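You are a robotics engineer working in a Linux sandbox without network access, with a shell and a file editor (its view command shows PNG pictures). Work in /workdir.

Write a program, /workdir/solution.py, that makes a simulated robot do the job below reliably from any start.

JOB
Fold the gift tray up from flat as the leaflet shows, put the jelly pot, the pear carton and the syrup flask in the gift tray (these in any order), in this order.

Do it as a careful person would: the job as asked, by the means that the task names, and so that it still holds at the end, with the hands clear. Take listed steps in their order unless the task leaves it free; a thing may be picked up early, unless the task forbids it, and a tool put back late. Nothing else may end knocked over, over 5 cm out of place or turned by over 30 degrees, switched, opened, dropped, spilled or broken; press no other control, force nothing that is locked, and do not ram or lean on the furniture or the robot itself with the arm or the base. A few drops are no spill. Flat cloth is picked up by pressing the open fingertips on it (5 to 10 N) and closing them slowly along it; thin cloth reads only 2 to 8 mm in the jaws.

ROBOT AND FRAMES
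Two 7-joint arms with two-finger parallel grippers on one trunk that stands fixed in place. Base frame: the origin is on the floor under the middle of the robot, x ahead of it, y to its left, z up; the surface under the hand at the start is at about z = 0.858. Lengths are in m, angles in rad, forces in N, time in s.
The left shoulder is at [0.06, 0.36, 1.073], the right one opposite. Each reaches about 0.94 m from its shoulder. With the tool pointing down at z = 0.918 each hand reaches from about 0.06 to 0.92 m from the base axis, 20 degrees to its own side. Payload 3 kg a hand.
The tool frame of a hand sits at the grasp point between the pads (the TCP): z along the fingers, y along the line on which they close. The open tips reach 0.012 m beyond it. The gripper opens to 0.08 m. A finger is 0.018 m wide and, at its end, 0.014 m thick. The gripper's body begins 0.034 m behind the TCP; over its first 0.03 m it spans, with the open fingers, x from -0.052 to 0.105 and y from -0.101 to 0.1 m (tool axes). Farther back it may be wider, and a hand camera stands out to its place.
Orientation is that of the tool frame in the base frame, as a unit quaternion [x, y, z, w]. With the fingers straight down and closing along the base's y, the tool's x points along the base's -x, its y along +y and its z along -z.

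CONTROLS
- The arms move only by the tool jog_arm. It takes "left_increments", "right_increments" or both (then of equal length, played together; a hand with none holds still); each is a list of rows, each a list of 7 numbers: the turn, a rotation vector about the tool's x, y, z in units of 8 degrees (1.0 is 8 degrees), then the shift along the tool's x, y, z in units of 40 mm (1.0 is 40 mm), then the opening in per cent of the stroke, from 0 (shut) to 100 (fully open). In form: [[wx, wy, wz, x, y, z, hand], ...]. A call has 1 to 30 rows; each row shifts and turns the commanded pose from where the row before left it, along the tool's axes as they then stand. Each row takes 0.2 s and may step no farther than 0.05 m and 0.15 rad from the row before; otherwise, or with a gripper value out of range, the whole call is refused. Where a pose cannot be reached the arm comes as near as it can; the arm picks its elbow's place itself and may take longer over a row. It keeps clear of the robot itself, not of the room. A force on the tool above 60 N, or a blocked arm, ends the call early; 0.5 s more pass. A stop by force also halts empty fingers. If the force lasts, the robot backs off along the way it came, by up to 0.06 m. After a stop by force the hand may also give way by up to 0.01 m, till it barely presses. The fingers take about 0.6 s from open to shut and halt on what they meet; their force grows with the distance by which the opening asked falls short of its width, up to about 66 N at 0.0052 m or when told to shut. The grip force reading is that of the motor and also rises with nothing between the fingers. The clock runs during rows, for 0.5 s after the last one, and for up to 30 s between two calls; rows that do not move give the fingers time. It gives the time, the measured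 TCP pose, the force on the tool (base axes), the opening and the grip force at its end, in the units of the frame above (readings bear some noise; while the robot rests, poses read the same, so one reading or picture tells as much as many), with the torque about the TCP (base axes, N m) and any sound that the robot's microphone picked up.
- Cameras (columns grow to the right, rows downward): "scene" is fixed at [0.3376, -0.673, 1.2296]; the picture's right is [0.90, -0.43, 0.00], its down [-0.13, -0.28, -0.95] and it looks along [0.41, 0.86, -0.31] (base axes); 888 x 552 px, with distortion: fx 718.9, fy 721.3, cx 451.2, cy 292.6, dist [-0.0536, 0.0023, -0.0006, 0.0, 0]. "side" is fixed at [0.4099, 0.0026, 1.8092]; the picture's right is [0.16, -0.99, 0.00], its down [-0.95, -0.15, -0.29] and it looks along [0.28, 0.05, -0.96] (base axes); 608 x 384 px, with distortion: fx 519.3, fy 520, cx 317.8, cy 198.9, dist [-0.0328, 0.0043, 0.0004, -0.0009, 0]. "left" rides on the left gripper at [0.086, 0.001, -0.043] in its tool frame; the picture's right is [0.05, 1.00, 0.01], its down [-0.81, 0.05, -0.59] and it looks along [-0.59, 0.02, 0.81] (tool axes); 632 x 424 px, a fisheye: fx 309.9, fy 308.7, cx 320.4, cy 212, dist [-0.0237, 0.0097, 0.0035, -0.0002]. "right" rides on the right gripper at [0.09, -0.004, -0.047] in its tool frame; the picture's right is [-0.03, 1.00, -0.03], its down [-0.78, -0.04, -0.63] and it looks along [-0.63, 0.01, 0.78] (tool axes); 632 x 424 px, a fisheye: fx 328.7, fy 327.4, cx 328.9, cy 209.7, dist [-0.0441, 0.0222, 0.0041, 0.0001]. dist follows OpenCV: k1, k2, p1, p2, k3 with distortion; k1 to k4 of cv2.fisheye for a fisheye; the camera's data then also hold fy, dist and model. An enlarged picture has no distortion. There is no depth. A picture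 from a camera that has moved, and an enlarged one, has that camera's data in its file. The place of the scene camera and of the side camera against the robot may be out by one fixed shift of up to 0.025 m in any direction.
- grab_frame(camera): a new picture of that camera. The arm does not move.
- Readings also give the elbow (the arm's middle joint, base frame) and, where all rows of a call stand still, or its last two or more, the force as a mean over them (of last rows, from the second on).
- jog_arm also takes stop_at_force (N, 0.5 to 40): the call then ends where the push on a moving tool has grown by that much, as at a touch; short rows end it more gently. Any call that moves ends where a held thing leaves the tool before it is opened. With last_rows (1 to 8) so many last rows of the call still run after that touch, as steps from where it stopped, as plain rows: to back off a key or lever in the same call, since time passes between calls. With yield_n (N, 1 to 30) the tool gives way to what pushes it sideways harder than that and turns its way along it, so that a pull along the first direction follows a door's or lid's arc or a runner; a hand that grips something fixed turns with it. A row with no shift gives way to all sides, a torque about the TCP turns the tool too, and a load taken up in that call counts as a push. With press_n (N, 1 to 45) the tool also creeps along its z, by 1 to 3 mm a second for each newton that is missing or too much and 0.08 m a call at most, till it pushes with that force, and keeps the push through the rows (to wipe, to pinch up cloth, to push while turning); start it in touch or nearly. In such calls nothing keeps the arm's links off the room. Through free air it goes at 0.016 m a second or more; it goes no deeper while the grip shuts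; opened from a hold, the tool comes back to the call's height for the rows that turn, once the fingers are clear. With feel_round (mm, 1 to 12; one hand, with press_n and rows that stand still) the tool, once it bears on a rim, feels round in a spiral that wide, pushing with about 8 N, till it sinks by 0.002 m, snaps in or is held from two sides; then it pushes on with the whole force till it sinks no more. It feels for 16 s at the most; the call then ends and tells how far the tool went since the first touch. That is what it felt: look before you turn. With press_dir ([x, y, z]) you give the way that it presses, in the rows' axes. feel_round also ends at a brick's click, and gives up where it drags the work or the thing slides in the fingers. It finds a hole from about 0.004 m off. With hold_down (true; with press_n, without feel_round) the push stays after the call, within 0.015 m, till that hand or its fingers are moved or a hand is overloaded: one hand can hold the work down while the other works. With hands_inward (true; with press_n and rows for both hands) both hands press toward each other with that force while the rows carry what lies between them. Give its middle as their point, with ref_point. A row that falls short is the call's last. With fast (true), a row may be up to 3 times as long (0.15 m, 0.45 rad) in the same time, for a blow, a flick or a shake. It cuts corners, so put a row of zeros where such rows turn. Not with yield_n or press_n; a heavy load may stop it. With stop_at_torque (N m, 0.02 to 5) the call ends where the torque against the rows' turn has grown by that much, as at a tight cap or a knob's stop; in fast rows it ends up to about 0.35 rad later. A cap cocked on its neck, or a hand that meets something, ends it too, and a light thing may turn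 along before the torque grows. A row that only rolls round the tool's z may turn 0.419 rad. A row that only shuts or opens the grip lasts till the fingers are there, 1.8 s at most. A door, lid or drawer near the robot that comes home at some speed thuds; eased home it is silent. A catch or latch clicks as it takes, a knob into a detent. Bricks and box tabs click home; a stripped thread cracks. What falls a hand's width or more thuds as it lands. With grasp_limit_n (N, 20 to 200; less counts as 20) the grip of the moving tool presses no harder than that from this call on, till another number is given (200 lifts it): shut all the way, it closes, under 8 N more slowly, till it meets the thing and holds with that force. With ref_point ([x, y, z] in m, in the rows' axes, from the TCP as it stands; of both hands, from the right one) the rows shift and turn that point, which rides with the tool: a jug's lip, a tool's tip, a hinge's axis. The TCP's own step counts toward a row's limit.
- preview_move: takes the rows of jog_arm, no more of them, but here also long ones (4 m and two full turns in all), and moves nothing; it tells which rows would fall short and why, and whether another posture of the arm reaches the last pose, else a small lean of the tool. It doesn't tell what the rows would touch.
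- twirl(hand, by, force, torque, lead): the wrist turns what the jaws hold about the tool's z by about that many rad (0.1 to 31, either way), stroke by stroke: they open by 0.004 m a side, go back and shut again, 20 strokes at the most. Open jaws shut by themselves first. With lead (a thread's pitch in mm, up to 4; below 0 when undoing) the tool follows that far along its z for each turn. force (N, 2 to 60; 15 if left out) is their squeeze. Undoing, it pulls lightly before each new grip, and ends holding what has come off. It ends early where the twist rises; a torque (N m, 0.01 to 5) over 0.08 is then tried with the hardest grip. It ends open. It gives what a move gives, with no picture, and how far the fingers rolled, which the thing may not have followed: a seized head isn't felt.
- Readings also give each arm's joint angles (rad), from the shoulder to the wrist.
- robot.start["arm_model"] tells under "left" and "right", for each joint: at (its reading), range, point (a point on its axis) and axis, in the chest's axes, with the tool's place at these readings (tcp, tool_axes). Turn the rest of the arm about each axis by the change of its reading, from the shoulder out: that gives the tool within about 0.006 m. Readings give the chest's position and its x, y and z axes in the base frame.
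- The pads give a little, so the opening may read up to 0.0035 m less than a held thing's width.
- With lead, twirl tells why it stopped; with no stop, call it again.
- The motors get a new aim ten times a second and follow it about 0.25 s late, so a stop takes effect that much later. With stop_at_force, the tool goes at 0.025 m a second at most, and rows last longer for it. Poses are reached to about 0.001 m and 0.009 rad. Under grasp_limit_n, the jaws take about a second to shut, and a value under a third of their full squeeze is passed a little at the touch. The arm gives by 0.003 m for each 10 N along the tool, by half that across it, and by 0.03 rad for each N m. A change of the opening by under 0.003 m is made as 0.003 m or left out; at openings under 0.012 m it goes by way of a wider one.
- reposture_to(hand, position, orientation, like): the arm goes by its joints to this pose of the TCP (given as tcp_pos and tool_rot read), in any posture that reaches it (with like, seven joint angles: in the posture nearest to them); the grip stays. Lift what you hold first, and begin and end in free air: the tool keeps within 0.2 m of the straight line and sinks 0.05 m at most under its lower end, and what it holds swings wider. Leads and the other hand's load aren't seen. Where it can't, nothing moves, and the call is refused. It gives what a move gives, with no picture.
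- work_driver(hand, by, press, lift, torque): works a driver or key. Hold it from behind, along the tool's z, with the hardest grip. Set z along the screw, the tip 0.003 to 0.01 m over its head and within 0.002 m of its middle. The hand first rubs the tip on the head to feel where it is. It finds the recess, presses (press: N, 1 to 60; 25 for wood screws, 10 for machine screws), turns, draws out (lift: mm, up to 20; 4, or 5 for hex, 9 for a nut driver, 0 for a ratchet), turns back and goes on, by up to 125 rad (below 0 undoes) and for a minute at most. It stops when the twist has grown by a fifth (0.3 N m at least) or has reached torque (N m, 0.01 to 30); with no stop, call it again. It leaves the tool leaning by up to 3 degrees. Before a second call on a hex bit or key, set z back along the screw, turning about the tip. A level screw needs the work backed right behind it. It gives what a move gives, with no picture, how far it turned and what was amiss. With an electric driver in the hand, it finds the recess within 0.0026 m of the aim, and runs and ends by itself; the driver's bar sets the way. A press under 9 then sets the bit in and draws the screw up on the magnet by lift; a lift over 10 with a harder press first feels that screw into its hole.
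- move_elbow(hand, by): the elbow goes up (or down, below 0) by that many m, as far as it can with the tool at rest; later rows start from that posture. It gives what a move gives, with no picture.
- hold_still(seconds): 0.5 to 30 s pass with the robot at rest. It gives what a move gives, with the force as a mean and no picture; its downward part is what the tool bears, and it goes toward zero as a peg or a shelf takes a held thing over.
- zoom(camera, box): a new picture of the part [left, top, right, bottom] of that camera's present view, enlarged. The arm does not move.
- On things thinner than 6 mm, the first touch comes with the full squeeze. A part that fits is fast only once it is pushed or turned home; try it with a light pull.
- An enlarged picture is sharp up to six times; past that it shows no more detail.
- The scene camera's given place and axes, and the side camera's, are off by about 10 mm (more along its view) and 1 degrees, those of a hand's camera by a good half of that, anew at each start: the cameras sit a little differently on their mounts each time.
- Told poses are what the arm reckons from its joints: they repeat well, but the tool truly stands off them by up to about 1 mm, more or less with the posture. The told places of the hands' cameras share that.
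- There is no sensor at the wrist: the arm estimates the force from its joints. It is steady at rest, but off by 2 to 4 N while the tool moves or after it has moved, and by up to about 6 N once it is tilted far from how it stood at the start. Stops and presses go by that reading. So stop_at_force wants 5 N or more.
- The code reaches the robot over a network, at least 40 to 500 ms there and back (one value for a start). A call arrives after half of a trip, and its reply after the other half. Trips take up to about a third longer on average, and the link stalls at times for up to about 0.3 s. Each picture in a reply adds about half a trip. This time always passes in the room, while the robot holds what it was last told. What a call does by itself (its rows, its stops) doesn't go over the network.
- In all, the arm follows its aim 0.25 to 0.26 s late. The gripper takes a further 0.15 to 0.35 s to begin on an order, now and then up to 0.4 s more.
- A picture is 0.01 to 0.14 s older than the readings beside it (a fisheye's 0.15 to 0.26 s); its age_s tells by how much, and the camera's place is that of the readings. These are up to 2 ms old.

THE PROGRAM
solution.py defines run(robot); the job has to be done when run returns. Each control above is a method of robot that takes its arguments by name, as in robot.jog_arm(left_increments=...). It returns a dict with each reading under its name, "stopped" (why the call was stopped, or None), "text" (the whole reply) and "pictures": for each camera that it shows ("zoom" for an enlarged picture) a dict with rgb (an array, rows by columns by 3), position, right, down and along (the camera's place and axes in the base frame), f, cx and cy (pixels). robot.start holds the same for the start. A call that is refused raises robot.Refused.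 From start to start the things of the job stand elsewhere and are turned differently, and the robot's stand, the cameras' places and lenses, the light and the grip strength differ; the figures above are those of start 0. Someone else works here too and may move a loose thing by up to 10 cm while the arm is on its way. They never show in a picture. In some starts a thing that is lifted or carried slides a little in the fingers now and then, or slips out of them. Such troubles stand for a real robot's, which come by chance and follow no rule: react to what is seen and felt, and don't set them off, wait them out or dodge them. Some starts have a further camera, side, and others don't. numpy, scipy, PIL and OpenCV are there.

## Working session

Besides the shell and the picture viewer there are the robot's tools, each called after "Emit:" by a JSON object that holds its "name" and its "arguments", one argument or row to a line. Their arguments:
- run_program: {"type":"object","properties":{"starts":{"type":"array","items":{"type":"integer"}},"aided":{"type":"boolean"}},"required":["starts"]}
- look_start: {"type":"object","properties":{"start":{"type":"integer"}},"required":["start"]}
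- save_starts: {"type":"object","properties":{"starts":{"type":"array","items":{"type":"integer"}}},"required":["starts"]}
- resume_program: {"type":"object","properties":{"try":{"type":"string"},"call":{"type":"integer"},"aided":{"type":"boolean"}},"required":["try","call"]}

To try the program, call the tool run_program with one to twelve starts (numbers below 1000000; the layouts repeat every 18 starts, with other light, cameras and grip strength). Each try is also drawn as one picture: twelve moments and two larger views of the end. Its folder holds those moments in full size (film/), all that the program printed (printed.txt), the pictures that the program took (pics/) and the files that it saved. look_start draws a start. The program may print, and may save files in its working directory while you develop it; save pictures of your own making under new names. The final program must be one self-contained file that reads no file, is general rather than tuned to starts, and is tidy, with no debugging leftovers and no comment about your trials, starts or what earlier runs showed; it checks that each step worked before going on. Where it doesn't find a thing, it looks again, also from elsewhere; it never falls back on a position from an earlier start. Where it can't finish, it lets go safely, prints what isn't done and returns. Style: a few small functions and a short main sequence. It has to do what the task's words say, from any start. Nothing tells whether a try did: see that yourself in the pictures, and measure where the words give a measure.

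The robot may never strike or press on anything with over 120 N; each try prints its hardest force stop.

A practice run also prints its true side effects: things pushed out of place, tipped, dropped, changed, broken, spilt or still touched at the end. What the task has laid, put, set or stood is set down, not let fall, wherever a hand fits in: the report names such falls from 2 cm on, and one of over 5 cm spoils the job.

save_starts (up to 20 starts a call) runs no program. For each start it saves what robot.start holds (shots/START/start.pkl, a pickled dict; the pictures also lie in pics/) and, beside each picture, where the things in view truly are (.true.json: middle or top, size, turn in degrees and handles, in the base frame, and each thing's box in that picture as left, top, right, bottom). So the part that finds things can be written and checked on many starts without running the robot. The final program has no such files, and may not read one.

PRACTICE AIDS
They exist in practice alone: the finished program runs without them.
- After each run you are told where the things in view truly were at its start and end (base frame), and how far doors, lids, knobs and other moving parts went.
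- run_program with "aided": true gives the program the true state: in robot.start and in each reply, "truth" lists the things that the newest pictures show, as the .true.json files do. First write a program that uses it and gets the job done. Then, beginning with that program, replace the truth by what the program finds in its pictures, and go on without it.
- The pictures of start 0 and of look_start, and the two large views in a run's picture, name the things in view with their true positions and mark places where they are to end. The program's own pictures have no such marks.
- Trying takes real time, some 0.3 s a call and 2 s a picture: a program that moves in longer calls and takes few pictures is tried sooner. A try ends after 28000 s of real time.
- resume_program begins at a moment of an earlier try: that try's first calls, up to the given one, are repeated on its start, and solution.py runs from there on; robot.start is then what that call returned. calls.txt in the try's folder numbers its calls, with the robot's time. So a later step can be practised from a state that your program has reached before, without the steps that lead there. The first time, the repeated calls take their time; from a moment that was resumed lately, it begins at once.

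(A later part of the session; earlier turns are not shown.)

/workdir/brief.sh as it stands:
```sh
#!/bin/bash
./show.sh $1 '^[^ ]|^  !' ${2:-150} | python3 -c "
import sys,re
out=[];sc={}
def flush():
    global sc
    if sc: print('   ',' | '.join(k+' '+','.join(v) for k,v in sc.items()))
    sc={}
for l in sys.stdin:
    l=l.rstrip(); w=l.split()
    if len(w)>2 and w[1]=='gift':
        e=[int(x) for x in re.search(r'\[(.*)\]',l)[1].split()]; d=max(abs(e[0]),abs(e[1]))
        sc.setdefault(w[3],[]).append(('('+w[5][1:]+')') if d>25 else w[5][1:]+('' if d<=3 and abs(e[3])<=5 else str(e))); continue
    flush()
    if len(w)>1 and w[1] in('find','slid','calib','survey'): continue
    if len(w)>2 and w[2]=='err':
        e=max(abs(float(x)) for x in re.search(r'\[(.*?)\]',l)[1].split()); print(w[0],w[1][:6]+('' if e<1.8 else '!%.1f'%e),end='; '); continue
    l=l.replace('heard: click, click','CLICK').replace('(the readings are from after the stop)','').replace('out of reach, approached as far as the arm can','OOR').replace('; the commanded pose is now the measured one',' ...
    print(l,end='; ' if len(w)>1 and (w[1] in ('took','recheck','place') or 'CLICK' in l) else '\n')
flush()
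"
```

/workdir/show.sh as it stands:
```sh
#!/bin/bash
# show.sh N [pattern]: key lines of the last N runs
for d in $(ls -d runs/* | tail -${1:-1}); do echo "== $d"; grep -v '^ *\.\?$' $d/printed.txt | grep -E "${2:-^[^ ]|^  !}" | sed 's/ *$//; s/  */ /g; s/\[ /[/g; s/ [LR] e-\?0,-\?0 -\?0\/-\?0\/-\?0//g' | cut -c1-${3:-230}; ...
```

```bash
cd /workdir && ./brief.sh 4 200; ./show.sh 4 'place|slid|crease_wall err|gap slide' 110
```

```text
== runs/128_start37
9 place (490.0 275.0 -10.0; 47 crease; 66 crease; 86 fold_w; 102 fold_w; 103 place (490.0 310.0 -10.0; 114 slide_; 130 fold_e; 130 place (490.0 245.0 5.0; 141 slide_; 161 fold_e; 161 place (490.0 245.0 5.0; 183 raise_; 206 press 8.5 0 z8.7 g8.8 48.0
 ! 210 CLICK 29.0 10.8; 211 press 9.3 2 z6.3 g9.7 6.8
224 lock_e; 224 place (490.0 310.0 -10.0; 235 slide_; 253 raise_;  ! 264 stopped in row 5 (left hand): the force on the tool passed its limit at 60 N 
lock_end broke off: stopped in row 5 (left hand): the force on the tool passed its limit at 60 N 
269 lock_e; lock_end broke off: the end wall does not give way
282 lock_e; 307 press 8.5 0 z8.9 g8.8 54.7
 ! 312 CLICK 13.3 26.2; 313 press 9.3 2 z6.4 g10.1 6.5
330 lock_e; FOLDED 330
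341 slide_;     pot .32 | carton .35 | flask .35
    carton .28
370 took pear carton [8. 0. 24. 26.] gap 42.6/42.4 4.9; 372 recheck -0.7 -1.7 c0.28; 375 set [-0.4 0. 0.5] [0.8 -0.7 -0.4]
    pot .32,(.09) | carton (.20),.37 | flask .36,(.13)
    pot .27
391 took jelly pot [30 0 24 26] gap 46.3/45.4 16.7; 393 recheck -0.2 -1.6 c0.32; 396 set [-0. -0.1 -2. ] [0.9 -2.6 1.7]
    pot (.17),.33 | carton (.20),.38 | flask .36,(.13)
    flask .30
412 took syrup flask [30 12 24 26] gap 23.8/22.3 16.0; 414 recheck -0.9 -1.8 c0.28; 417 set [0.5 0.8 -1.5] [0.1 -1. 1. ]
    pot .16[9, -20, -3, -2, 0],.28 | carton (.20),.36 | flask (.12),.30
The tray is folded, and the three gifts stand in it.
== runs/128_start38
9 place (500.0 200.0 0.0; 46 crease; 64 crease; 82 fold_w; 99 fold_w; 100 place (490.0 240.0 0.0; 111 slide_; 128 fold_e; 128 place (500.0 170.0 5.0; 139 slide_; 158 fold_e; 158 place (500.0 170.0 5.0; 180 raise_;  ! 197 CLICK 37.5 11.6; 198 press 8.5 2 z5.9 g9.6 6.4
212 lock_e; 212 place (490.0 240.0 0.0; 223 slide_; 240 raise_;  ! 257 CLICK 12.9 33.2; 258 press 8.5 2 z6.5 g10.2 8.3
275 lock_e; FOLDED 275
286 slide_;     pot .32[-2, 0, 0, -7, 3] | carton .34 | flask .33
    carton .30
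317 took pear carton [-5.3 0. 24. 26. ] gap 37.1/37.6 3.7; 319 recheck -1.0 -2.1 c0.24; 322 set [0.9 -0.9 -2. ] [1.6 0.2 -0.6]
    pot .32[-2, 0, 0, -7, 3],(.11) | carton (.20),.36 | flask .33,(.12)
    pot .27[5, 2, 0, -7, 3]
338 took jelly pot [30 0 24 26] gap 44.2/46.7 18.4; 340 recheck -1.7 -2.3 c0.30; 343 set [0.3 -0.3 -1. ] [2.5 1.1 -0.8]
    pot (.16),.31 | carton (.19),.35 | flask .33,(.12)
    flask .25
359 took syrup flask [15 0 24 26] gap 23.2/22.1 18.4; 361 recheck -1.6 -1.9 c0.30; 364 set [0.8 0.5 -2.5] [1.3 0.3 0.3]
    pot (.15),.29 | carton (.20),.36 | flask (.11),.29
The tray is folded, and the three gifts stand in it.
== runs/128_start40
10 place (500.0 305.0 -10.0; 48 crease; 67 crease; 87 fold_w; 104 fold_w; 105 place (490.0 315.0 -10.0; 116 slide_; 132 fold_e; 132 place (500.0 285.0 -5.0; 154 fold_e; 154 place (500.0 285.0 -5.0; 176 raise_; 201 press 8.5 0 z9.1 g9.0 62.5
 ! 206 CLICK 30.1 10.0; 207 press 9.3 2 z6.7 g9.6 6.7
220 lock_e; 220 place (490.0 315.0 -10.0; 238 raise_;  ! 259 CLICK 13.7 38.5; 260 press 8.5 2 z6.5 g9.3 10.0
278 lock_e; FOLDED 278
289 slide_;     pot .34[0, 0, 0, -6, 3] | carton .40 | flask .38
    carton .31
316 took pear carton [-49.6 12. 24. 26. ] gap 55.7/56.2 3.9; 318 recheck -0.5 -2.8 c0.25; 321 set [0.2 0.8 -1.4] [0. -1. 1.2]
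    pot .35[0, 0, 0, -6, 3],(.13) | carton (.21),.32 | flask .37,(.13)
    pot .29[3, 0, 0, -6, 3]
337 took jelly pot [30 0 24 26] gap 49.9/51.9 17.8; 339 recheck -0.1 -2.3 c0.30; 342 set [0.4 -0.3 0.8] [-0.6 -0.9 0.6]
    pot .16[-4, 6, 1, -5, 3],.32 | carton (.20),.31 | flask .37,(.15)
    flask .29
358 took syrup flask [15 0 24 26] gap 23.7/23.3 18.5; 360 recheck -0.6 -3.1 c0.28; 363 set [0.8 1.3 -2.6] [-0.1 -0.9 -0.7]
    pot .22,.27[1, -4, 4, -3, 3] | carton (.19),.30 | flask (.15),.29
The tray is folded, and the three gifts stand in it.
== runs/128_start41
9 place (500.0 180.0 0.0; 46 crease; 63 crease; 82 fold_w; 100 fold_w; 101 place (500.0 215.0 0.0; 112 slide_; 129 fold_e; 129 place (500.0 160.0 0.0; 149 fold_e; 149 place (500.0 160.0 0.0; 160 slide_;  ! 175 stopped in row 4 (right hand): the force on the tool passed its limit at 60 N 
raise_end broke off: stopped in row 4 (right hand): the force on the tool passed its limit at 60 N 
180 raise_; 201 raise_; 226 press 8.5 0 z7.1 g10.4 11.6
235 press 9.3 0 z7.5 g9.2 39.3
 ! 237 CLICK 0 12.9; 244 press 7.5 2 z4.9 g9.6 9.1
257 lock_e; 257 place (500.0 215.0 0.0; 268 slide_; 286 raise_; 310 press 8.5 0 z7.4 g10.7 9.6
 ! 314 CLICK 10.3 20.4; 315 press 9.3 2 z6.8 g10.4 6.0
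332 lock_e; FOLDED 332
343 slide_;     pot .35 | carton .35 | flask .37
    flask .30
359 took syrup flask [15 0 24 26] gap 22.2/22.1 19.2; 361 recheck 0.2 -2.9 c0.28; 364 set [-0.1 0.1 0.1] [-0.1 -1.4 -2.6]
    pot .35,(.10) | carton .35,(.16) | flask (.12),.35
    pot .28
380 took jelly pot [0 12 24 26] gap 49.6/46.5 18.9; Moving the jelly pot broke off: stopped in row 10 (right hand): the held thing left the tool
    pot (.16),(.09) | carton .35,(.16) | flask (.10),.35
    pot (.15)
Moving the jelly pot broke off: it is no longer where it was
    pot (.17),(.09) | carton .35,(.16) | flask (.10),.36
    pot (.16)
Moving the jelly pot broke off: it is no longer where it was
    pot (.16),(.09) | carton .35,(.16) | flask (.10),.35
    pot (.17)
Moving the jelly pot broke off: it is no longer where it was
    pot (.17),(.08) | carton .35,(.16) | flask (.11),.34
    pot (.15)
Moving the jelly pot broke off: it is no longer where it was
    pot (.17),(.09) | carton .35,(.16) | flask (.10),.34
    pot (.16)
Moving the jelly pot broke off: it is no longer where it was
    pot (.15),(.09),(.15),(.12) | carton .35,(.16),.32,(.17) | flask (.10),.35,(.11),.34
    pot (.15)
Moving the jelly pot broke off: it is no longer where it was
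    pot (.15),(.09) | carton .35,(.16) | flask (.10),.35
    pot (.17)
Moving the jelly pot broke off: the hand met something
    pot (.17),(.08) | carton .35,(.16) | flask (.09),.35
    pot (.17)
Moving the jelly pot broke off: it is no longer where it was
The tray is folded, but not filled: last seen outside it: jelly pot, pear carton.
== runs/128_start37
9 place (490.0 275.0 -10.0
14 slid z 867.0 (488.0 278.8 -8.1 z866.5) w -0,-0
47 crease_wall err [0.1 -0.8 0.1] c0.62 (489.0 280.0 -8.1 z866.5) w 14,1 L e0,0 1/-0/0 R e1,0 1/0/-0
66 crease_wall err [0.1 -0.7 0.1] c0.62 (487.2 281.6 -7.9 z866.5) w 18,13 L e0,0 1/-0/0 R e1,0 1/-0/-0
103 place (490.0 310.0 -10.0
114 slide_tray err [-0. -0.7 0.2] c0.61 (488.8 310.6 -10.1 z866.5) w 89,89 L e-38,-39 0/-0/0 R e-35,-39 0/-0/-
 gap slide_tray 136 bulge l7 112 193 27 | L 167 208 R -2 27
130 place (490.0 245.0 5.0
141 slide_tray err [0.1 -0.8 0.1] c0.57 (485.0 245.0 5.0 z866.5) w 83,89 L e-38,-39 0/-0/0 R e79,81 0/0/-0
 gap slide_tray 158 bulge bulge 139 189 25 | L 132 189 R -12 25
161 place (490.0 245.0 5.0
224 place (490.0 310.0 -10.0
235 slide_tray err [-0.1 -0.7 0. ] c0.45 (489.4 311.4 -9.9 z866.5) w 88,90 L e90,90 89/88/91 R e79,81 0/-0/-0
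 gap slide_tray 159 bulge l7 233 257 30 | L 252 270 R -5 30
341 slide_tray err [-0.2 -0.4 0.2] c0.40 (472.4 183.4 -9.9 z866.5) w 91,90 L e90,90 89/88/91 R e90,90 89/87/92
 gap slide_tray 162 l7 l7 338 234 -18 | L 216 244 R -18 10
== runs/128_start38
9 place (500.0 200.0 0.0
14 slid z 855.2 (500.8 199.0 -1.7 z855.5) w 0,-0
46 crease_wall err [-1.3 -0.1 0.1] c0.62 (502.6 198.0 -0.8 z855.5) w 14,1 L e0,-0 1/0/-0 R e1,0 1/-0/0
64 crease_wall err [-1.6 -0.5 -0. ] c0.63 (502.4 198.0 -0.8 z855.5) w 18,13 L e0,0 1/-0/-0 R e1,0 1/-0/0
100 place (490.0 240.0 0.0
111 slide_tray err [-1.1 -0.3 0. ] c0.60 (488.4 240.0 0.2 z855.5) w 90,87 L e-39,-39 0/-0/-0 R e-35,-39 0/-0/0
 gap slide_tray 169 bulge bulge 109 214 28 | L 157 214 R -4 28
128 place (500.0 170.0 5.0
139 slide_tray err [-1. -0.3 -0.2] c0.58 (495.4 169.8 4.9 z855.5) w 84,87 L e-39,-38 0/-0/0 R e79,79 0/0/0
 gap slide_tray 170 bulge bulge 137 197 21 | L 132 211 R -14 21
158 place (500.0 170.0 5.0
212 place (490.0 240.0 0.0
223 slide_tray err [-1.3 0.1 0.4] c0.46 (488.6 239.6 0.2 z855.5) w 88,90 L e90,90 89/88/91 R e79,79 0/0/0
 gap slide_tray 190 l7 l7 221 269 32 | L 253 269 R -11 32
286 slide_tray err [-1.3 -0. 0.2] c0.40 (488.2 180.2 0.3 z855.5) w 89,90 L e90,90 89/88/91 R e90,90 89/88/92
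 gap slide_tray 190 l7 l7 284 263 22 | L 251 266 R -18 22
== runs/128_start40
10 place (500.0 305.0 -10.0
15 slid z 855.5 (516.8 312.0 -7.3 z855.5) w 0,-0
48 crease_wall err [-0.1 -1. -0.1] c0.54 (518.0 311.6 -6.7 z855.5) w 14,1 L e0,-0 1/-0/0 R e0,0 1/0/-0
67 crease_wall err [-0.3 -0.4 -0. ] c0.56 (517.2 311.4 -6.9 z855.5) w 18,13 L e0,0 1/-0/0 R e0,0 1/0/-0
105 place (490.0 315.0 -10.0
116 slide_tray err [0.5 -0.3 0.1] c0.62 (488.6 315.6 -9.9 z855.5) w 89,86 L e-37,-39 0/-0/0 R e-34,-39 0/0/-0
 gap slide_tray 135 bulge l7 114 184 32 | L 147 200 R -1 32
132 place (500.0 285.0 -5.0
154 place (500.0 285.0 -5.0
220 place (490.0 315.0 -10.0
289 slide_tray err [0.1 -0.4 0.1] c0.41 (470.2 181.4 -9.1 z855.5) w 89,90 L e90,90 89/89/90 R e90,90 89/88/92
 gap slide_tray 157 l7 l7 286 228 -15 | L 212 239 R -16 12
== runs/128_start41
9 place (500.0 180.0 0.0
14 slid z 869.6 (515.6 169.0 -2.9 z869.5) w 0,-0
46 crease_wall err [0.2 -0.9 0.2] c0.60 (517.4 169.6 -2.2 z869.5) w 14,1 L e0,0 1/0/0 R e1,0 1/-0/0
63 crease_wall err [0.1 -0.9 -0.1] c0.59 (515.4 169.6 -2.2 z869.5) w 18,13 L e0,0 1/0/-0 R e1,0 1/-0/0
101 place (500.0 215.0 0.0
112 slide_tray err [0.1 -0.4 0.1] c0.65 (500.2 215.8 -0.0 z869.5) w 91,88 L e-39,-39 0/0/-0 R e-36,-39 0/-0/0
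 gap slide_tray 166 bulge bulge 110 218 13 | L 174 218 R 2 13
129 place (500.0 160.0 0.0
149 place (500.0 160.0 0.0
160 slide_tray err [-0. -1. 0.3] c0.53 (496.4 161.0 -0.2 z869.5) w 84,89 L e79,80 0/0/-0 R e82,80 0/-0/0
 gap slide_tray 163 bulge bulge 158 190 9 | L 136 203 R -5 9
257 place (500.0 215.0 0.0
268 slide_tray err [-0.2 -0.5 0.5] c0.47 (500.6 216.4 0.2 z869.5) w 88,90 L e90,90 89/89/90 R e82,79 0/-0/0
 gap slide_tray 182 bulge bulge 266 265 15 | L 255 265 R -3 15
343 slide_tray err [-0.3 -0.6 0.3] c0.42 (503.8 181.2 0.3 z869.5) w 89,90 L e90,90 89/89/90 R e90,90 89/88/91
 gap slide_tray 185 bulge bulge 341 257 15 | L 249 263 R -8 15
```

```bash
cd /workdir && wc -l src/*.py && cat src/f_fill.py src/g_main.py
```

```text
  237 src/a_base.py
  167 src/b_see.py
  139 src/c_plan.py
  269 src/d_fold.py
   82 src/e_items.py
  212 src/f_fill.py
   17 src/g_main.py
 1123 total


# ---------------------------------------------------------------- filling the tray

SPOTS = [(64, 22), (-64, 22), (0, -22)]     # as (u, v), in the order in which they are filled
HAND_BOXES = [((-30, -101, -300), (30, 101, -34)), ((-52, -45, -300), (105, 45, -30))]
Grip = namedtuple("Grip", "yaw tilt depth play")
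Move = namedtuple("Move", "cost gift grip placed final obstacles")


def hull(gift):
    """Points round a gift, ring by ring from its foot to its top."""
    radii, levels = np.transpose(gift.kind.profile or [(1, 0), (1, 1)])
    ring = np.column_stack([*cos_sin(np.arange(0, 360, 15)), np.zeros(24)])
    ring *= gift.length / 2 if gift.kind.profile else [gift.length / 2, gift.width / 2, 0] / abs(ring).max(1, keepdims=True)
    rings = [ring * np.interp(t, levels, radii) + t * gift.height * UP for t in np.linspace(0, 1, 11)]
    return np.concatenate(rings) @ turn(UP, gift.yaw).T + gift[1:4]


def in_tray(tray, gift):
    return (abs(tray.local(hull(gift))[:, :2]) < [HALF_U, HALF_V + 3]).all()


def span(gift, grip):
    """How wide the gift is between the pads."""
    if gift.kind.profile:
        return gift.length * gift.kind.profile[-1][0]
    return np.abs(cos_sin(grip.yaw - gift.yaw)) @ [gift.width, gift.length]


def around(gift, grip, lift=0):
    """The right hand round the gift's top, a little open."""
    p = np.array([gift.x, gift.y, gift.foot + gift.height + TIP - grip.depth + lift])
    return Pose(p, down(grip.yaw, grip.tilt), min(span(gift, grip) + grip.play, STROKE))


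def hand_room(pose, points):
    """How far the hand keeps from those points."""
    local = (points - pose.p) @ pose.R
    fingers = (-12, -pose.gap / 2 - 20, -34), (12, pose.gap / 2 + 20, TIP)
    return min(np.maximum(low - local, local - high).max(1).min() for low, high in [fingers, *HAND_BOXES])


def grip_worth(gift, grip, obstacles):
    """Room and reach to spare, as far as they count; a straight wrist is preferred."""
    pose = around(gift, grip)
    twist = abs(grip.yaw - np.degrees(np.arctan2(*(pose.p - SHOULDER["right"])[1::-1])))
    reach = slack("right", pose.p + 75 * UP, pose.R)
    return min(hand_room(pose, obstacles), 3 * reach, 140 - twist, 15) - twist / 60


def plan_move(tray, gift, spot, obstacles):
    """The easiest way to take a gift and stand it near a spot in the tray."""
    def room_round(placed):
        return distance.cdist(hull(placed)[:24, :2], obstacles[:, :2]).min()

    obstacles = obstacles[distance.cdist(obstacles, [gift[1:4], tray.at(0, 0, 0)]).min(1) < 260]
    yaws = np.arange(-105, 170, 15) if gift.kind.profile else gift.yaw % 90 + np.arange(-180, 91, 90)
    moves = []
    for tilt, depth in product((0, 12, 25), (24, 17)):
        ease, grip = max((grip_worth(gift, grip, obstacles) - (span(gift, grip) > gift.width + 8), grip)
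                         for grip in (Grip(yaw, tilt, depth, 26) for yaw in yaws))
        for du, share, yaw in product((-6, 0, 6), (0, .5, 1), tray.yaw + np.arange(-90, 136, 45 if gift.kind.profile else 90)):
            placed = Gift(gift.kind, *tray.at(spot[0] + du, spot[1] * share, CARD), gift.yaw + yaw - grip.yaw, *gift[5:])
            final = grip._replace(yaw=yaw, play=12)
            eases = ease, grip_worth(placed, final, obstacles), min(room_round(placed), 18) - 3
            worth = min(eases) + sum(eases) / 5 + depth / 2 - tilt / 5 - abs(du) / 50 + share
            moves.append(Move(np.exp(-worth / 4), gift, grip, placed, final, obstacles))
    return min(moves, key=lambda move: move.cost)


def next_move(tray, table, gifts):
    """The first move of the order that is easiest as a whole."""
    waiting = [gift for gift in gifts.values() if not in_tray(tray, gift)]
    fixed, moves = [edges(tray)[0], table.clutter + 60 * UP, table.clutter + 120 * UP], []
    for gift in waiting:
        move = plan_move(tray, gift, SPOTS[-len(waiting)], np.concatenate(fixed + [hull(g) for g in gifts.values() if g is not gift]))
        later = next_move(tray, table, {**gifts, gift.kind.name: move.placed}).cost if len(waiting) > 1 else 0
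        moves.append(move._replace(cost=move.cost + later))
    return min(moves, key=lambda move: move.cost)


def places_near(point, reach, spacing=6):
    ticks = np.arange(-reach, reach + 1, spacing)
    return np.array(list(product(ticks, ticks))) + point[:2]


def nip(rig, pose, width):
    """Close on a soft thing with a few newtons, trying a millimetre narrower each time.

    Jaws that are kept from the opening asked squeeze too hard. But a small change is made as a
    step of 3 mm, which can end on the thing while the opening asked is still clear of it.
    """
    gap = width + 4
    for _ in range(10):
        rig.go({"right": [pose, pose._replace(gap=gap + 2)]}, grasp_limit_n=200)
        rig.go({"right": [pose._replace(gap=max(rig.pose("right").gap - 2.2, 0))] * 2})
        gap = rig.pose("right").gap
        if rig.reply["right_grasp_force"] > 3.5:
            return


def holding(rig):
    return rig.pose("right").gap > 12 and rig.reply["right_grasp_force"] > 1


def take(rig, gift, grip):
    """Make sure from close by that the gift is still there, and grip it gently. Returns it as seen."""
    over = above("right", around(gift, grip), gift.foot + gift.height + 75)
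    rig.hover({"right": over._replace(gap=STROKE)}, rig.aim["right"].p[2], 0)
    seen, _ = find_gift([rig.view("right")], gift.kind, places_near(gift[1:3], 60, 4), (gift.foot, gift.foot), gift[5:])
    if np.hypot(seen.x - gift.x, seen.y - gift.y) > 8:
        raise Trouble("it is no longer where it was")
    pose = around(seen, grip)
    rig.go({"right": [around(seen, grip, grip.depth + 25)]})
    rig.settle("right")
    if rig.go({"right": [pose]}, step=5, stop_at_force=7):
        raise Trouble("the hand met something")
    if gift.kind.profile:
        rig.go({"right": [pose._replace(gap=0)] * 3}, grasp_limit_n=20)
    else:
        nip(rig, pose, span(seen, grip))
    if not holding(rig) or abs(rig.pose("right").gap - span(gift, grip)) > 7:
        raise Trouble("it is not between the fingers")
    return seen


def way_over(gift, grip, placed, final, obstacles):
    """The way up from the gift and over to its new place, no higher than what lies between calls for."""
    line = np.linspace(gift[1:3], placed[1:3], 30)
    aside = distance.cdist(obstacles[:, :2], line).min(1)
    foot = max(obstacles[aside < gift.length, 2].max(initial=gift.foot) + 30,
               obstacles[aside < 130, 2].max(initial=0) + 20 - gift.height + 2 * grip.tilt)
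    halfway = gift._replace(x=line[15, 0], y=line[15, 1]), grip._replace(yaw=(grip.yaw + final.yaw) / 2)
    way = [around(gift, grip, 10), *(around(g, how, foot - g.foot) for g, how in ((gift, grip), halfway, (placed, final)))]
    return [above("right", pose, pose.p[2]) for pose in way]


def carry(rig, way, step=25, **options):
    touched = rig.go({"right": [pose._replace(gap=rig.aim["right"].gap) for pose in way]}, step, carrying=True, **options)
    if not holding(rig):
        raise Trouble("it has slipped out")
    return touched


def set_down(rig, placed, grip):
    """Lower the gift until it is felt to stand where it should, then open the hand."""
    carry(rig, [around(placed, grip, 72)])
    rig.settle("right")
    touched = carry(rig, [around(placed, grip, -22)], step=5, stop_at_force=6)
    if not touched or rig.pose("right").p[2] > around(placed, grip, 30).p[2]:
        raise Trouble("it does not come to stand")
    rig.go({"right": [rig.aim["right"]._replace(gap=around(placed, grip).gap)] * 3})


def move_gift(rig, tray, gift, grip, placed, final, obstacles):
    """Take a gift to the tray, on which the left camera keeps an eye. If that fails, put it back."""
    rig.go({"left": [Pose(tray.at(330, 0, 240), across(tray, 1), STROKE)]})
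    gift = take(rig, gift, grip)
    way = way_over(gift, grip, placed, final, obstacles)
    try:
        carry(rig, way)
        now = read_tray([rig.view("left")], tray)
        if np.hypot(now.x - tray.x, now.y - tray.y) > 14:
            raise Trouble("the tray is no longer where it was")
        set_down(rig, placed, final)
    except Trouble:
        if holding(rig):
            carry(rig, [above("right", rig.pose("right"), way[2].p[2]), way[2], way[1]])
            set_down(rig, gift, grip)
        raise


def survey(rig, tray, table, known):
    """Look at the tray and the board from three sides each; if need be, again from higher up."""
    def over(hand, point, yaw):
        return above(hand, Pose(point - 30 * turn(UP, yaw)[:, 0], down(yaw), 0), tray.z + height)[:2]

    for height, reach, yaws in (265, 210, (90, 0, -80)), (330, 280, (-50, 30, 100)):
        inner, outer = zip(*[rig.look({"left": over("left", tray.at(30, 0, 0), .75 * yaw - 35),
                                       "right": over("right", table.board, yaw)}) for yaw in yaws])
        seen, gifts = read_tray(inner, tray), {}
        for kind in KINDS:
            size = known[kind.name][5:] if known else None
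            tries = [find_gift(outer, kind, places_near(table.board, reach), (tray.z + (0 if known else 9), tray.z + 13), size)]
            if known:
                tries.append(find_gift(inner, kind, places_near(seen.at(0, 0, 0), reach - 90), (tray.z, tray.z + 6), size))
            gift, score = max(tries, key=lambda pair: pair[1])
            if score > .15:
                gifts[kind.name] = gift
        if len(gifts) == len(KINDS) and contrast(inner, seen, 2)[0] > .2:
            return seen, gifts
    raise Trouble("the tray or one of the gifts is not to be seen")


def fill_tray(rig, tray, table):
    """With the tray in the right arm's reach, bring over one gift after the other, and look anew after each."""
    if tray.y > 200:
        tray = slide_tray(rig, tray, Tray(*tray.at(180 - tray.y, 0, 0)[:2], tray.yaw, tray.z, tray.folds))
    gifts = {}
    for _ in range(10):
        tray, gifts = survey(rig, tray, table, gifts)
        missing = [name for name, gift in gifts.items() if not in_tray(tray, gift)]
        if not missing:
            return
        move = next_move(tray, table, gifts)
        try:
            move_gift(rig, tray, *move[1:])
        except Trouble as trouble:
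            print(f"Moving the {move.gift.kind.name} broke off: {trouble}")
            let_go(rig)
    raise Trouble("last seen outside it: " + ", ".join(missing))


# ---------------------------------------------------------------- the job

def run(robot):
    rig, undone = Rig(robot), "The tray is neither fully folded nor filled"
    try:
        tray, table = bring_blank(rig)
        tray = fold_tray(rig, tray, table.room)
        undone = "The tray is folded, but not filled"
        fill_tray(rig, tray, table)
        print("The tray is folded, and the three gifts stand in it.")
    except (Trouble, robot.Refused) as trouble:
        print(f"{undone}: {trouble}.")
        with suppress(Trouble, robot.Refused):
            let_go(rig)
            rig.rise(TABLE + 250)
```

```bash
cd /workdir && cat src/e_items.py
```

```text
# ---------------------------------------------------------------- seeing the gifts

# Least and greatest length, width and height; the outline of a round one as (radius, height) shares;
# the tints that tell it from other things, by the share of its height at which they lie.
Kind = namedtuple("Kind", "name least most profile marks")
KINDS = [Kind("jelly pot", (41, 41, 55), (55, 55, 73), [(.96, 0), (.96, .8), (.97, 1)], {1: (0, -.5)}),
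         Kind("pear carton", (49, 34, 75), (64, 46, 96), None, {1: (-.05, -.05)}),
         Kind("syrup flask", (36, 36, 115), (48, 48, 146),
              [(.98, 0), (.98, .58), (.85, .66), (.44, .8), (.44, .88), (.53, .885), (.53, 1)],
              {.6: (.55, .34), .9: (.15, -.55)})]
Gift = namedtuple("Gift", "kind x y foot yaw length width height")


def gift_edges(kind, shapes, eye):
    """Points on the edges of many guessed shapes, the edges' directions, and which face the eye."""
    x, y, foot, yaw, length, width, height = shapes.T[:, :, None, None]
    base = np.concatenate([x, y, foot], -1)
    gaze = eye - base

    def flat(angle):
        return np.concatenate([np.cos(angle), np.sin(angle), 0 * angle], -1)

    if kind.profile is None:
        a, b = flat(np.radians(yaw)) * length / 2, flat(np.radians(yaw + 90)) * width / 2
        sides, parts, t = [a, b, -a, -b], [], np.linspace(.15, .85, 3)[:, None]
        shows = [((gaze - side) * side).sum(-1) > 0 for side in sides]
        for i, side in enumerate(sides):
            rim = base + side + (2 * t - 1) * sides[i - 1]
            parts += [(rim + height * UP, sides[i - 1], True), (rim, sides[i - 1], shows[i]),
                      (base + side + sides[i - 1] + t * height * UP, UP, shows[i] ^ shows[i - 1])]
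    else:
        (radii, levels), facing = np.transpose(kind.profile), np.arctan2(gaze[..., 1:2], gaze[..., :1])
        ring, arc = np.radians(np.arange(0, 360, 24))[:, None], facing + np.linspace(-.8, .8, 3)[:, None]
        parts = [(base + height * UP + flat(ring) * radii[-1] * length / 2, flat(ring + np.pi / 2), True),
                 (base + flat(arc) * radii[0] * length / 2, flat(arc + np.pi / 2), True)]
        t = np.linspace(.1, .95, kind.most[2] // 14)[:, None]
        r = np.interp(t, levels, radii) * length / 2
        slope = (np.interp(t + .01, levels, radii) * length / 2 - r) / (.01 * height)
        graze = (r + slope * (gaze[..., 2:] - t * height)) / np.hypot(gaze[..., :1], gaze[..., 1:2])
        for sign in (1, -1):
            way = flat(facing + sign * np.arccos(np.clip(graze, -1, 1)))
            parts.append((base + t * height * UP + r * way, UP + slope * way, abs(graze[..., 0]) < 1))
    points = [part[0] for part in parts]
    return (np.concatenate(points, 1), np.concatenate([np.broadcast_to(part[1], part[0].shape) for part in parts], 1),
            np.concatenate([np.broadcast_to(part[2], part[0].shape[:2]) for part in parts], 1))


def gift_scores(views, kind, shapes, reach):
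    """How well each guessed shape fits: its edges should stand out from their surroundings, its tints match."""
    found, wanted, hues = 0, 20, []
    for view in views:
        points, ways, shows = gift_edges(kind, shapes, view.p)
        aside = np.cross(ways, points - view.p)
        pixels = view.pixels(points)
        aside = view.pixels(points + aside * reach / np.linalg.norm(aside, axis=-1, keepdims=True)) - pixels
        steps = np.linalg.norm(np.diff([np.log(sample(view.rgb, pixels + k * aside) + 12) for k in (-3, -1, 1, 3)], axis=0), axis=-1)
        edge = np.tensordot([-.3, 1, -.3], steps / (steps + .12), 1)
        shows = shows & np.isfinite(edge)
        found, wanted = found + np.where(shows, edge, 0).sum(1), wanted + shows.sum(1)
        for share, mark in kind.marks.items():
            tint = view.tint(shapes[:, :3] + share * shapes[:, 6:] * UP)
            strength = np.maximum(np.linalg.norm(tint, axis=1, keepdims=True) / .65, 1)
            hues.append(np.linalg.norm(tint / strength - mark, axis=1))
    return found / wanted - .3 * np.ma.masked_invalid(np.clip(hues, .2, .8)).mean(0).filled(.8) + .06


def find_gift(views, kind, places, feet, size=None):
    """Breed the best fitting shape from guesses at the given places. Returns it and its score."""
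    rng = np.random.default_rng(0)
    low, high = np.r_[-np.inf, -np.inf, feet[0], -np.inf, size or kind.least], np.r_[np.inf, np.inf, feet[1], np.inf, size or kind.most]
    shapes = np.column_stack([places, rng.uniform([feet[0], 0, *low[4:]], [feet[1], 180, *high[4:]], (len(places), 5))])
    for reach in np.geomspace(5, 1, 20):
        scores = np.concatenate([gift_scores(views, kind, part, reach) for part in np.array_split(shapes, len(shapes) // 500 + 1)])
        shapes = shapes[np.argsort(-scores)]
        best_of_cell = np.unique(shapes[:, :2] // (.4 * reach ** 2), axis=0, return_index=True)[1]
        best = shapes[np.sort(best_of_cell)[:int(12 * reach ** 2)]]
        shapes = np.resize(best, (2000, 7))
        shapes[len(best):] += rng.normal(size=(2000 - len(best), 7)) * reach * [.5, .5, .6, .7 * reach, .6, .6, 1.2]
        shapes = np.clip(shapes, low, high)
    return Gift(kind, *best[0]), scores.max()
```

```bash
cd /workdir && cat src/a_base.py
```

```text
"""Fold the gift tray up from its flat blank, then stand the pot, the carton and the flask in it.

Lengths are in mm and angles in degrees. The tray's own axes are u (along it, to the robot's
left), v (across it, away from the robot) and z (up from the table). An end is named by the
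sign s of its u, a long wall by the sign w of its v.
"""
import re
from collections import namedtuple
from contextlib import suppress
from dataclasses import dataclass, field, replace
from functools import cache
from itertools import product

import cv2
import numpy as np
from scipy import ndimage, optimize
from scipy.spatial import distance
from scipy.spatial.transform import Rotation

UP = np.array([0., 0., 1.])
HAND = {1: "left", -1: "right"}
SHOULDER = {"left": np.array([60, 360, 1073]), "right": np.array([60, -360, 1073])}
TABLE = 860                                 # rough height of the table, until it has been felt
TIP, FINGER, STROKE = 12, 14, 80            # fingertip beyond the TCP, its thickness, full opening
CARD, WALL = 3, 48.5                        # thickness of the card, height of a long wall
HALF_U, HALF_V, EAR_U = 113.2, 66.5, 110    # creases of the end walls, long walls and ears

Pose = namedtuple("Pose", "p R gap")


class Trouble(Exception):
    """A step did not go as planned."""


class OutOfReach(Trouble):
    """An arm fell short of a pose."""


# ---------------------------------------------------------------- geometry

def unit(v):
    return np.asarray(v, float) / np.linalg.norm(v)


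def cos_sin(angle):
    return np.cos(np.radians(angle)), np.sin(np.radians(angle))


def turn(axis, angle):
    return Rotation.from_rotvec(unit(axis) * np.radians(angle)).as_matrix()


def tool(z, x):
    """Tool axes with the fingers along z and the camera on the side of x."""
    z = unit(z)
    x = unit(x - z * (z @ x))
    return np.column_stack([x, np.cross(z, x), z])


def fingertip(point, R, side, gap, back=0):
    """The pose that puts a tip edge of the finger on that side on point: its pad's, or its back's."""
    x = -9 * np.sign(R[2, 0]) if abs(R[2, 0]) > .05 else 0
    return Pose(point - R @ [x, np.sign(R[:, 1] @ side) * (gap / 2 + back), TIP], R, gap)


def down(yaw=0, tilt=0):
    """Fingers down and camera toward the robot; then turned, and the fingers tilted away from the camera."""
    return turn(UP, yaw) @ turn([0, 1, 0], 180 - tilt)


def slack(hand, p, R):
    """How much farther than that pose the arm could still stretch."""
    way = SHOULDER[hand] - p + 207 * R[:, 2]
    axial = way @ R[:, 2]
    return 700 - np.hypot(axial, np.sqrt(way @ way - axial ** 2) - 88)


def above(hand, pose, height):
    """The pose at that height, drawn in toward the shoulder as far as the arm needs."""
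    p = np.r_[pose.p[:2], height]
    while slack(hand, p, pose.R) < 3:
        p[:2] += unit((SHOULDER[hand] - p)[:2])
    return pose._replace(p=p)


def lowered(pose, by):
    return pose._replace(p=pose.p - by * UP)


def other(hand):
    return "left" if hand == "right" else "right"


@dataclass
class Tray:
    """Where the tray lies, and how far each of its creases is folded."""
    x: float
    y: float
    yaw: float
    z: float
    folds: dict = field(default_factory=dict)

    @property
    def u(self):
        return np.array([*cos_sin(self.yaw + 90), 0])

    @property
    def v(self):
        return np.array([*cos_sin(self.yaw), 0])

    def at(self, u, v, z):
        return np.array([self.x, self.y, self.z + z]) + u * self.u + v * self.v

    def local(self, points):
        return (points - self.at(0, 0, 0)) @ np.column_stack([self.u, self.v, UP])

    def angle(self, *crease):
        return self.folds.get(crease, 0.)

    def folded(self, folds):
        return replace(self, folds={**self.folds, **folds})


# ---------------------------------------------------------------- moving the arms

class Rig:
    """Moves the hands through absolute poses, and keeps the newest readings."""

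    def __init__(self, robot):
        self.robot, self.reply, self.clicks = robot, robot.start, 0
        self.sent = {hand: self.pose(hand) for hand in HAND.values()}
        self.aim = dict(self.sent)
        self.mounts = {hand: np.zeros(6) for hand in HAND.values()}

    def pose(self, hand):
        return Pose(1000 * np.array(self.reply[hand + "_tcp_pos"]),
                    Rotation.from_quat(self.reply[hand + "_tool_rot"]).as_matrix(),
                    float(np.clip(1000 * self.reply[hand + "_finger_gap"], 0, STROKE)))

    def force(self, hand):
        return np.array(self.reply[hand + "_ft_force"])

    def settle(self, *hands):
        """In free air: count further rows from where the hands are, which takes out their error."""
        for hand in hands:
            self.sent[hand] = self.pose(hand)._replace(gap=self.sent[hand].gap)

    def steps(self, paths, step):
        """Cut the paths into rows, as (number of the waypoint, pose of each hand)."""
        here = {hand: self.sent[hand] for hand in paths}
        for k in range(max(map(len, paths.values()))):
            there = {hand: path[min(k, len(path) - 1)] for hand, path in paths.items()}
            shift = {hand: there[hand].p - here[hand].p for hand in paths}
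            spin = {hand: Rotation.from_matrix(here[hand].R.T @ there[hand].R).as_rotvec() for hand in paths}
            n = 1 + int(max(max(np.linalg.norm(shift[h]) / step, np.linalg.norm(spin[h]) / .14) for h in paths))
            for t in np.arange(1, n + 1) / n:
                yield k, {h: Pose(here[h].p + t * shift[h], here[h].R @ Rotation.from_rotvec(t * spin[h]).as_matrix(),
                                  there[h].gap) for h in paths}
            here = there

    def send(self, steps, options):
        rows = {hand + "_increments": [] for hand in steps[0][1]}
        sent = dict(self.sent)
        for _, poses in steps:
            for hand, pose in poses.items():
                p, R, _ = sent[hand]
                spin = Rotation.from_matrix(R.T @ pose.R).as_rotvec(degrees=True)
                rows[hand + "_increments"].append(np.r_[spin / 8, (pose.p - p) @ R / 40, 100 * pose.gap / STROKE].tolist())
                sent[hand] = pose
        self.reply = self.robot.jog_arm(**rows, **options)
        self.sent = sent
        self.clicks += self.reply["text"].count("click")

    def go(self, paths, step=40, carrying=False, **options):
        """Run each hand through its list of poses. Returns whether a wanted touch ended the move."""
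        paths = {**{hand: [aim] for hand, aim in self.aim.items() if np.abs(aim.p - self.sent[hand].p).max() > 2}, **paths}
        self.aim.update({hand: path[-1] for hand, path in paths.items()})
        todo, slips = list(self.steps(paths, step)), 0
        while todo:
            self.send(todo[:30], options)
            why = self.reply["stopped"]
            if why:
                self.settle(*HAND.values())
            if why and "left the tool" in why and not carrying:
                # Card that slides between the jaws ends a call too: go on, a row farther each time.
                todo = todo[int(re.search(r"\d+|$", why)[0] or 30) - 1 + slips:]
                slips += 1
                if todo:
                    paths = {hand: paths.get(hand, [])[todo[0][0]:] or [aim] for hand, aim in self.aim.items()}
                    todo = list(self.steps(paths, step))
            elif why or "out of reach" in self.reply["text"]:
                self.aim = dict(self.sent)
                if why and "stop_at_force" in options and "left the tool" not in why:
                    return True
                raise Trouble(why) if why else OutOfReach("a pose is out of reach")
            else:
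                todo = todo[30:]
        return False

    def rise(self, height):
        """Lift both hands straight up to that height at least, slowly at first."""
        low = {hand: aim._replace(p=np.r_[self.pose(hand).p[:2], max(aim.p[2], self.pose(hand).p[2])])
               for hand, aim in self.aim.items() if aim.p[2] < height - 5}
        if low:
            self.go({hand: [above(hand, a, min(a.p[2] + z, height)) for z in (0, 6, 14, 30, 1000)]
                     for hand, a in low.items()})

    def hover(self, poses, height, margin=20):
        """Bring the hands over their poses at that height, then down to a margin above them."""
        self.go({hand: [above(hand, a, height), above(hand, a, a.p[2] + margin)] for hand, a in poses.items()})
        self.settle(*poses)

    def spread_elbow(self):
        """Swing the left elbow outward, which keeps the two wrists apart. The hand has to be well clear."""
        like = [1.3, -.6, -1.27, 2.33, -.65, 1.13, self.reply["left_joint angles"][6] + .4]
        self.reply = self.robot.reposture_to(hand="left", position=self.reply["left_tcp_pos"],
                                             orientation=self.reply["left_tool_rot"], like=like)
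        self.settle("left")

    def keep_elbow_out(self):
        """The elbow creeps back as the hand moves: lower it again, with the hand at rest."""
        aside = unit(np.cross(UP, self.pose("left").p - SHOULDER["left"]))
        out = (np.array(self.reply["left_elbow"]) - SHOULDER["left"] / 1000) @ aside
        if 0 < out < .14:
            self.reply = self.robot.move_elbow(hand="left", by=float(out ** 2 - .18 ** 2) / .6)
            self.settle("left")

    def view(self, hand):
        return View(hand, self.robot.grab_frame(camera=hand)["pictures"][hand], self.mounts[hand])

    def look(self, poses):
        """Take a picture from each hand's pose, given as place and axes, or from as near to it as it gets."""
        self.rise(min(p[2] for p, _ in poses.values()) - 20)
        with suppress(OutOfReach):
            self.go({hand: [self.aim[hand]._replace(p=p), Pose(p, R, STROKE)] for hand, (p, R) in poses.items()})
        self.settle(*poses)
        return [self.view(hand) for hand in poses]
```

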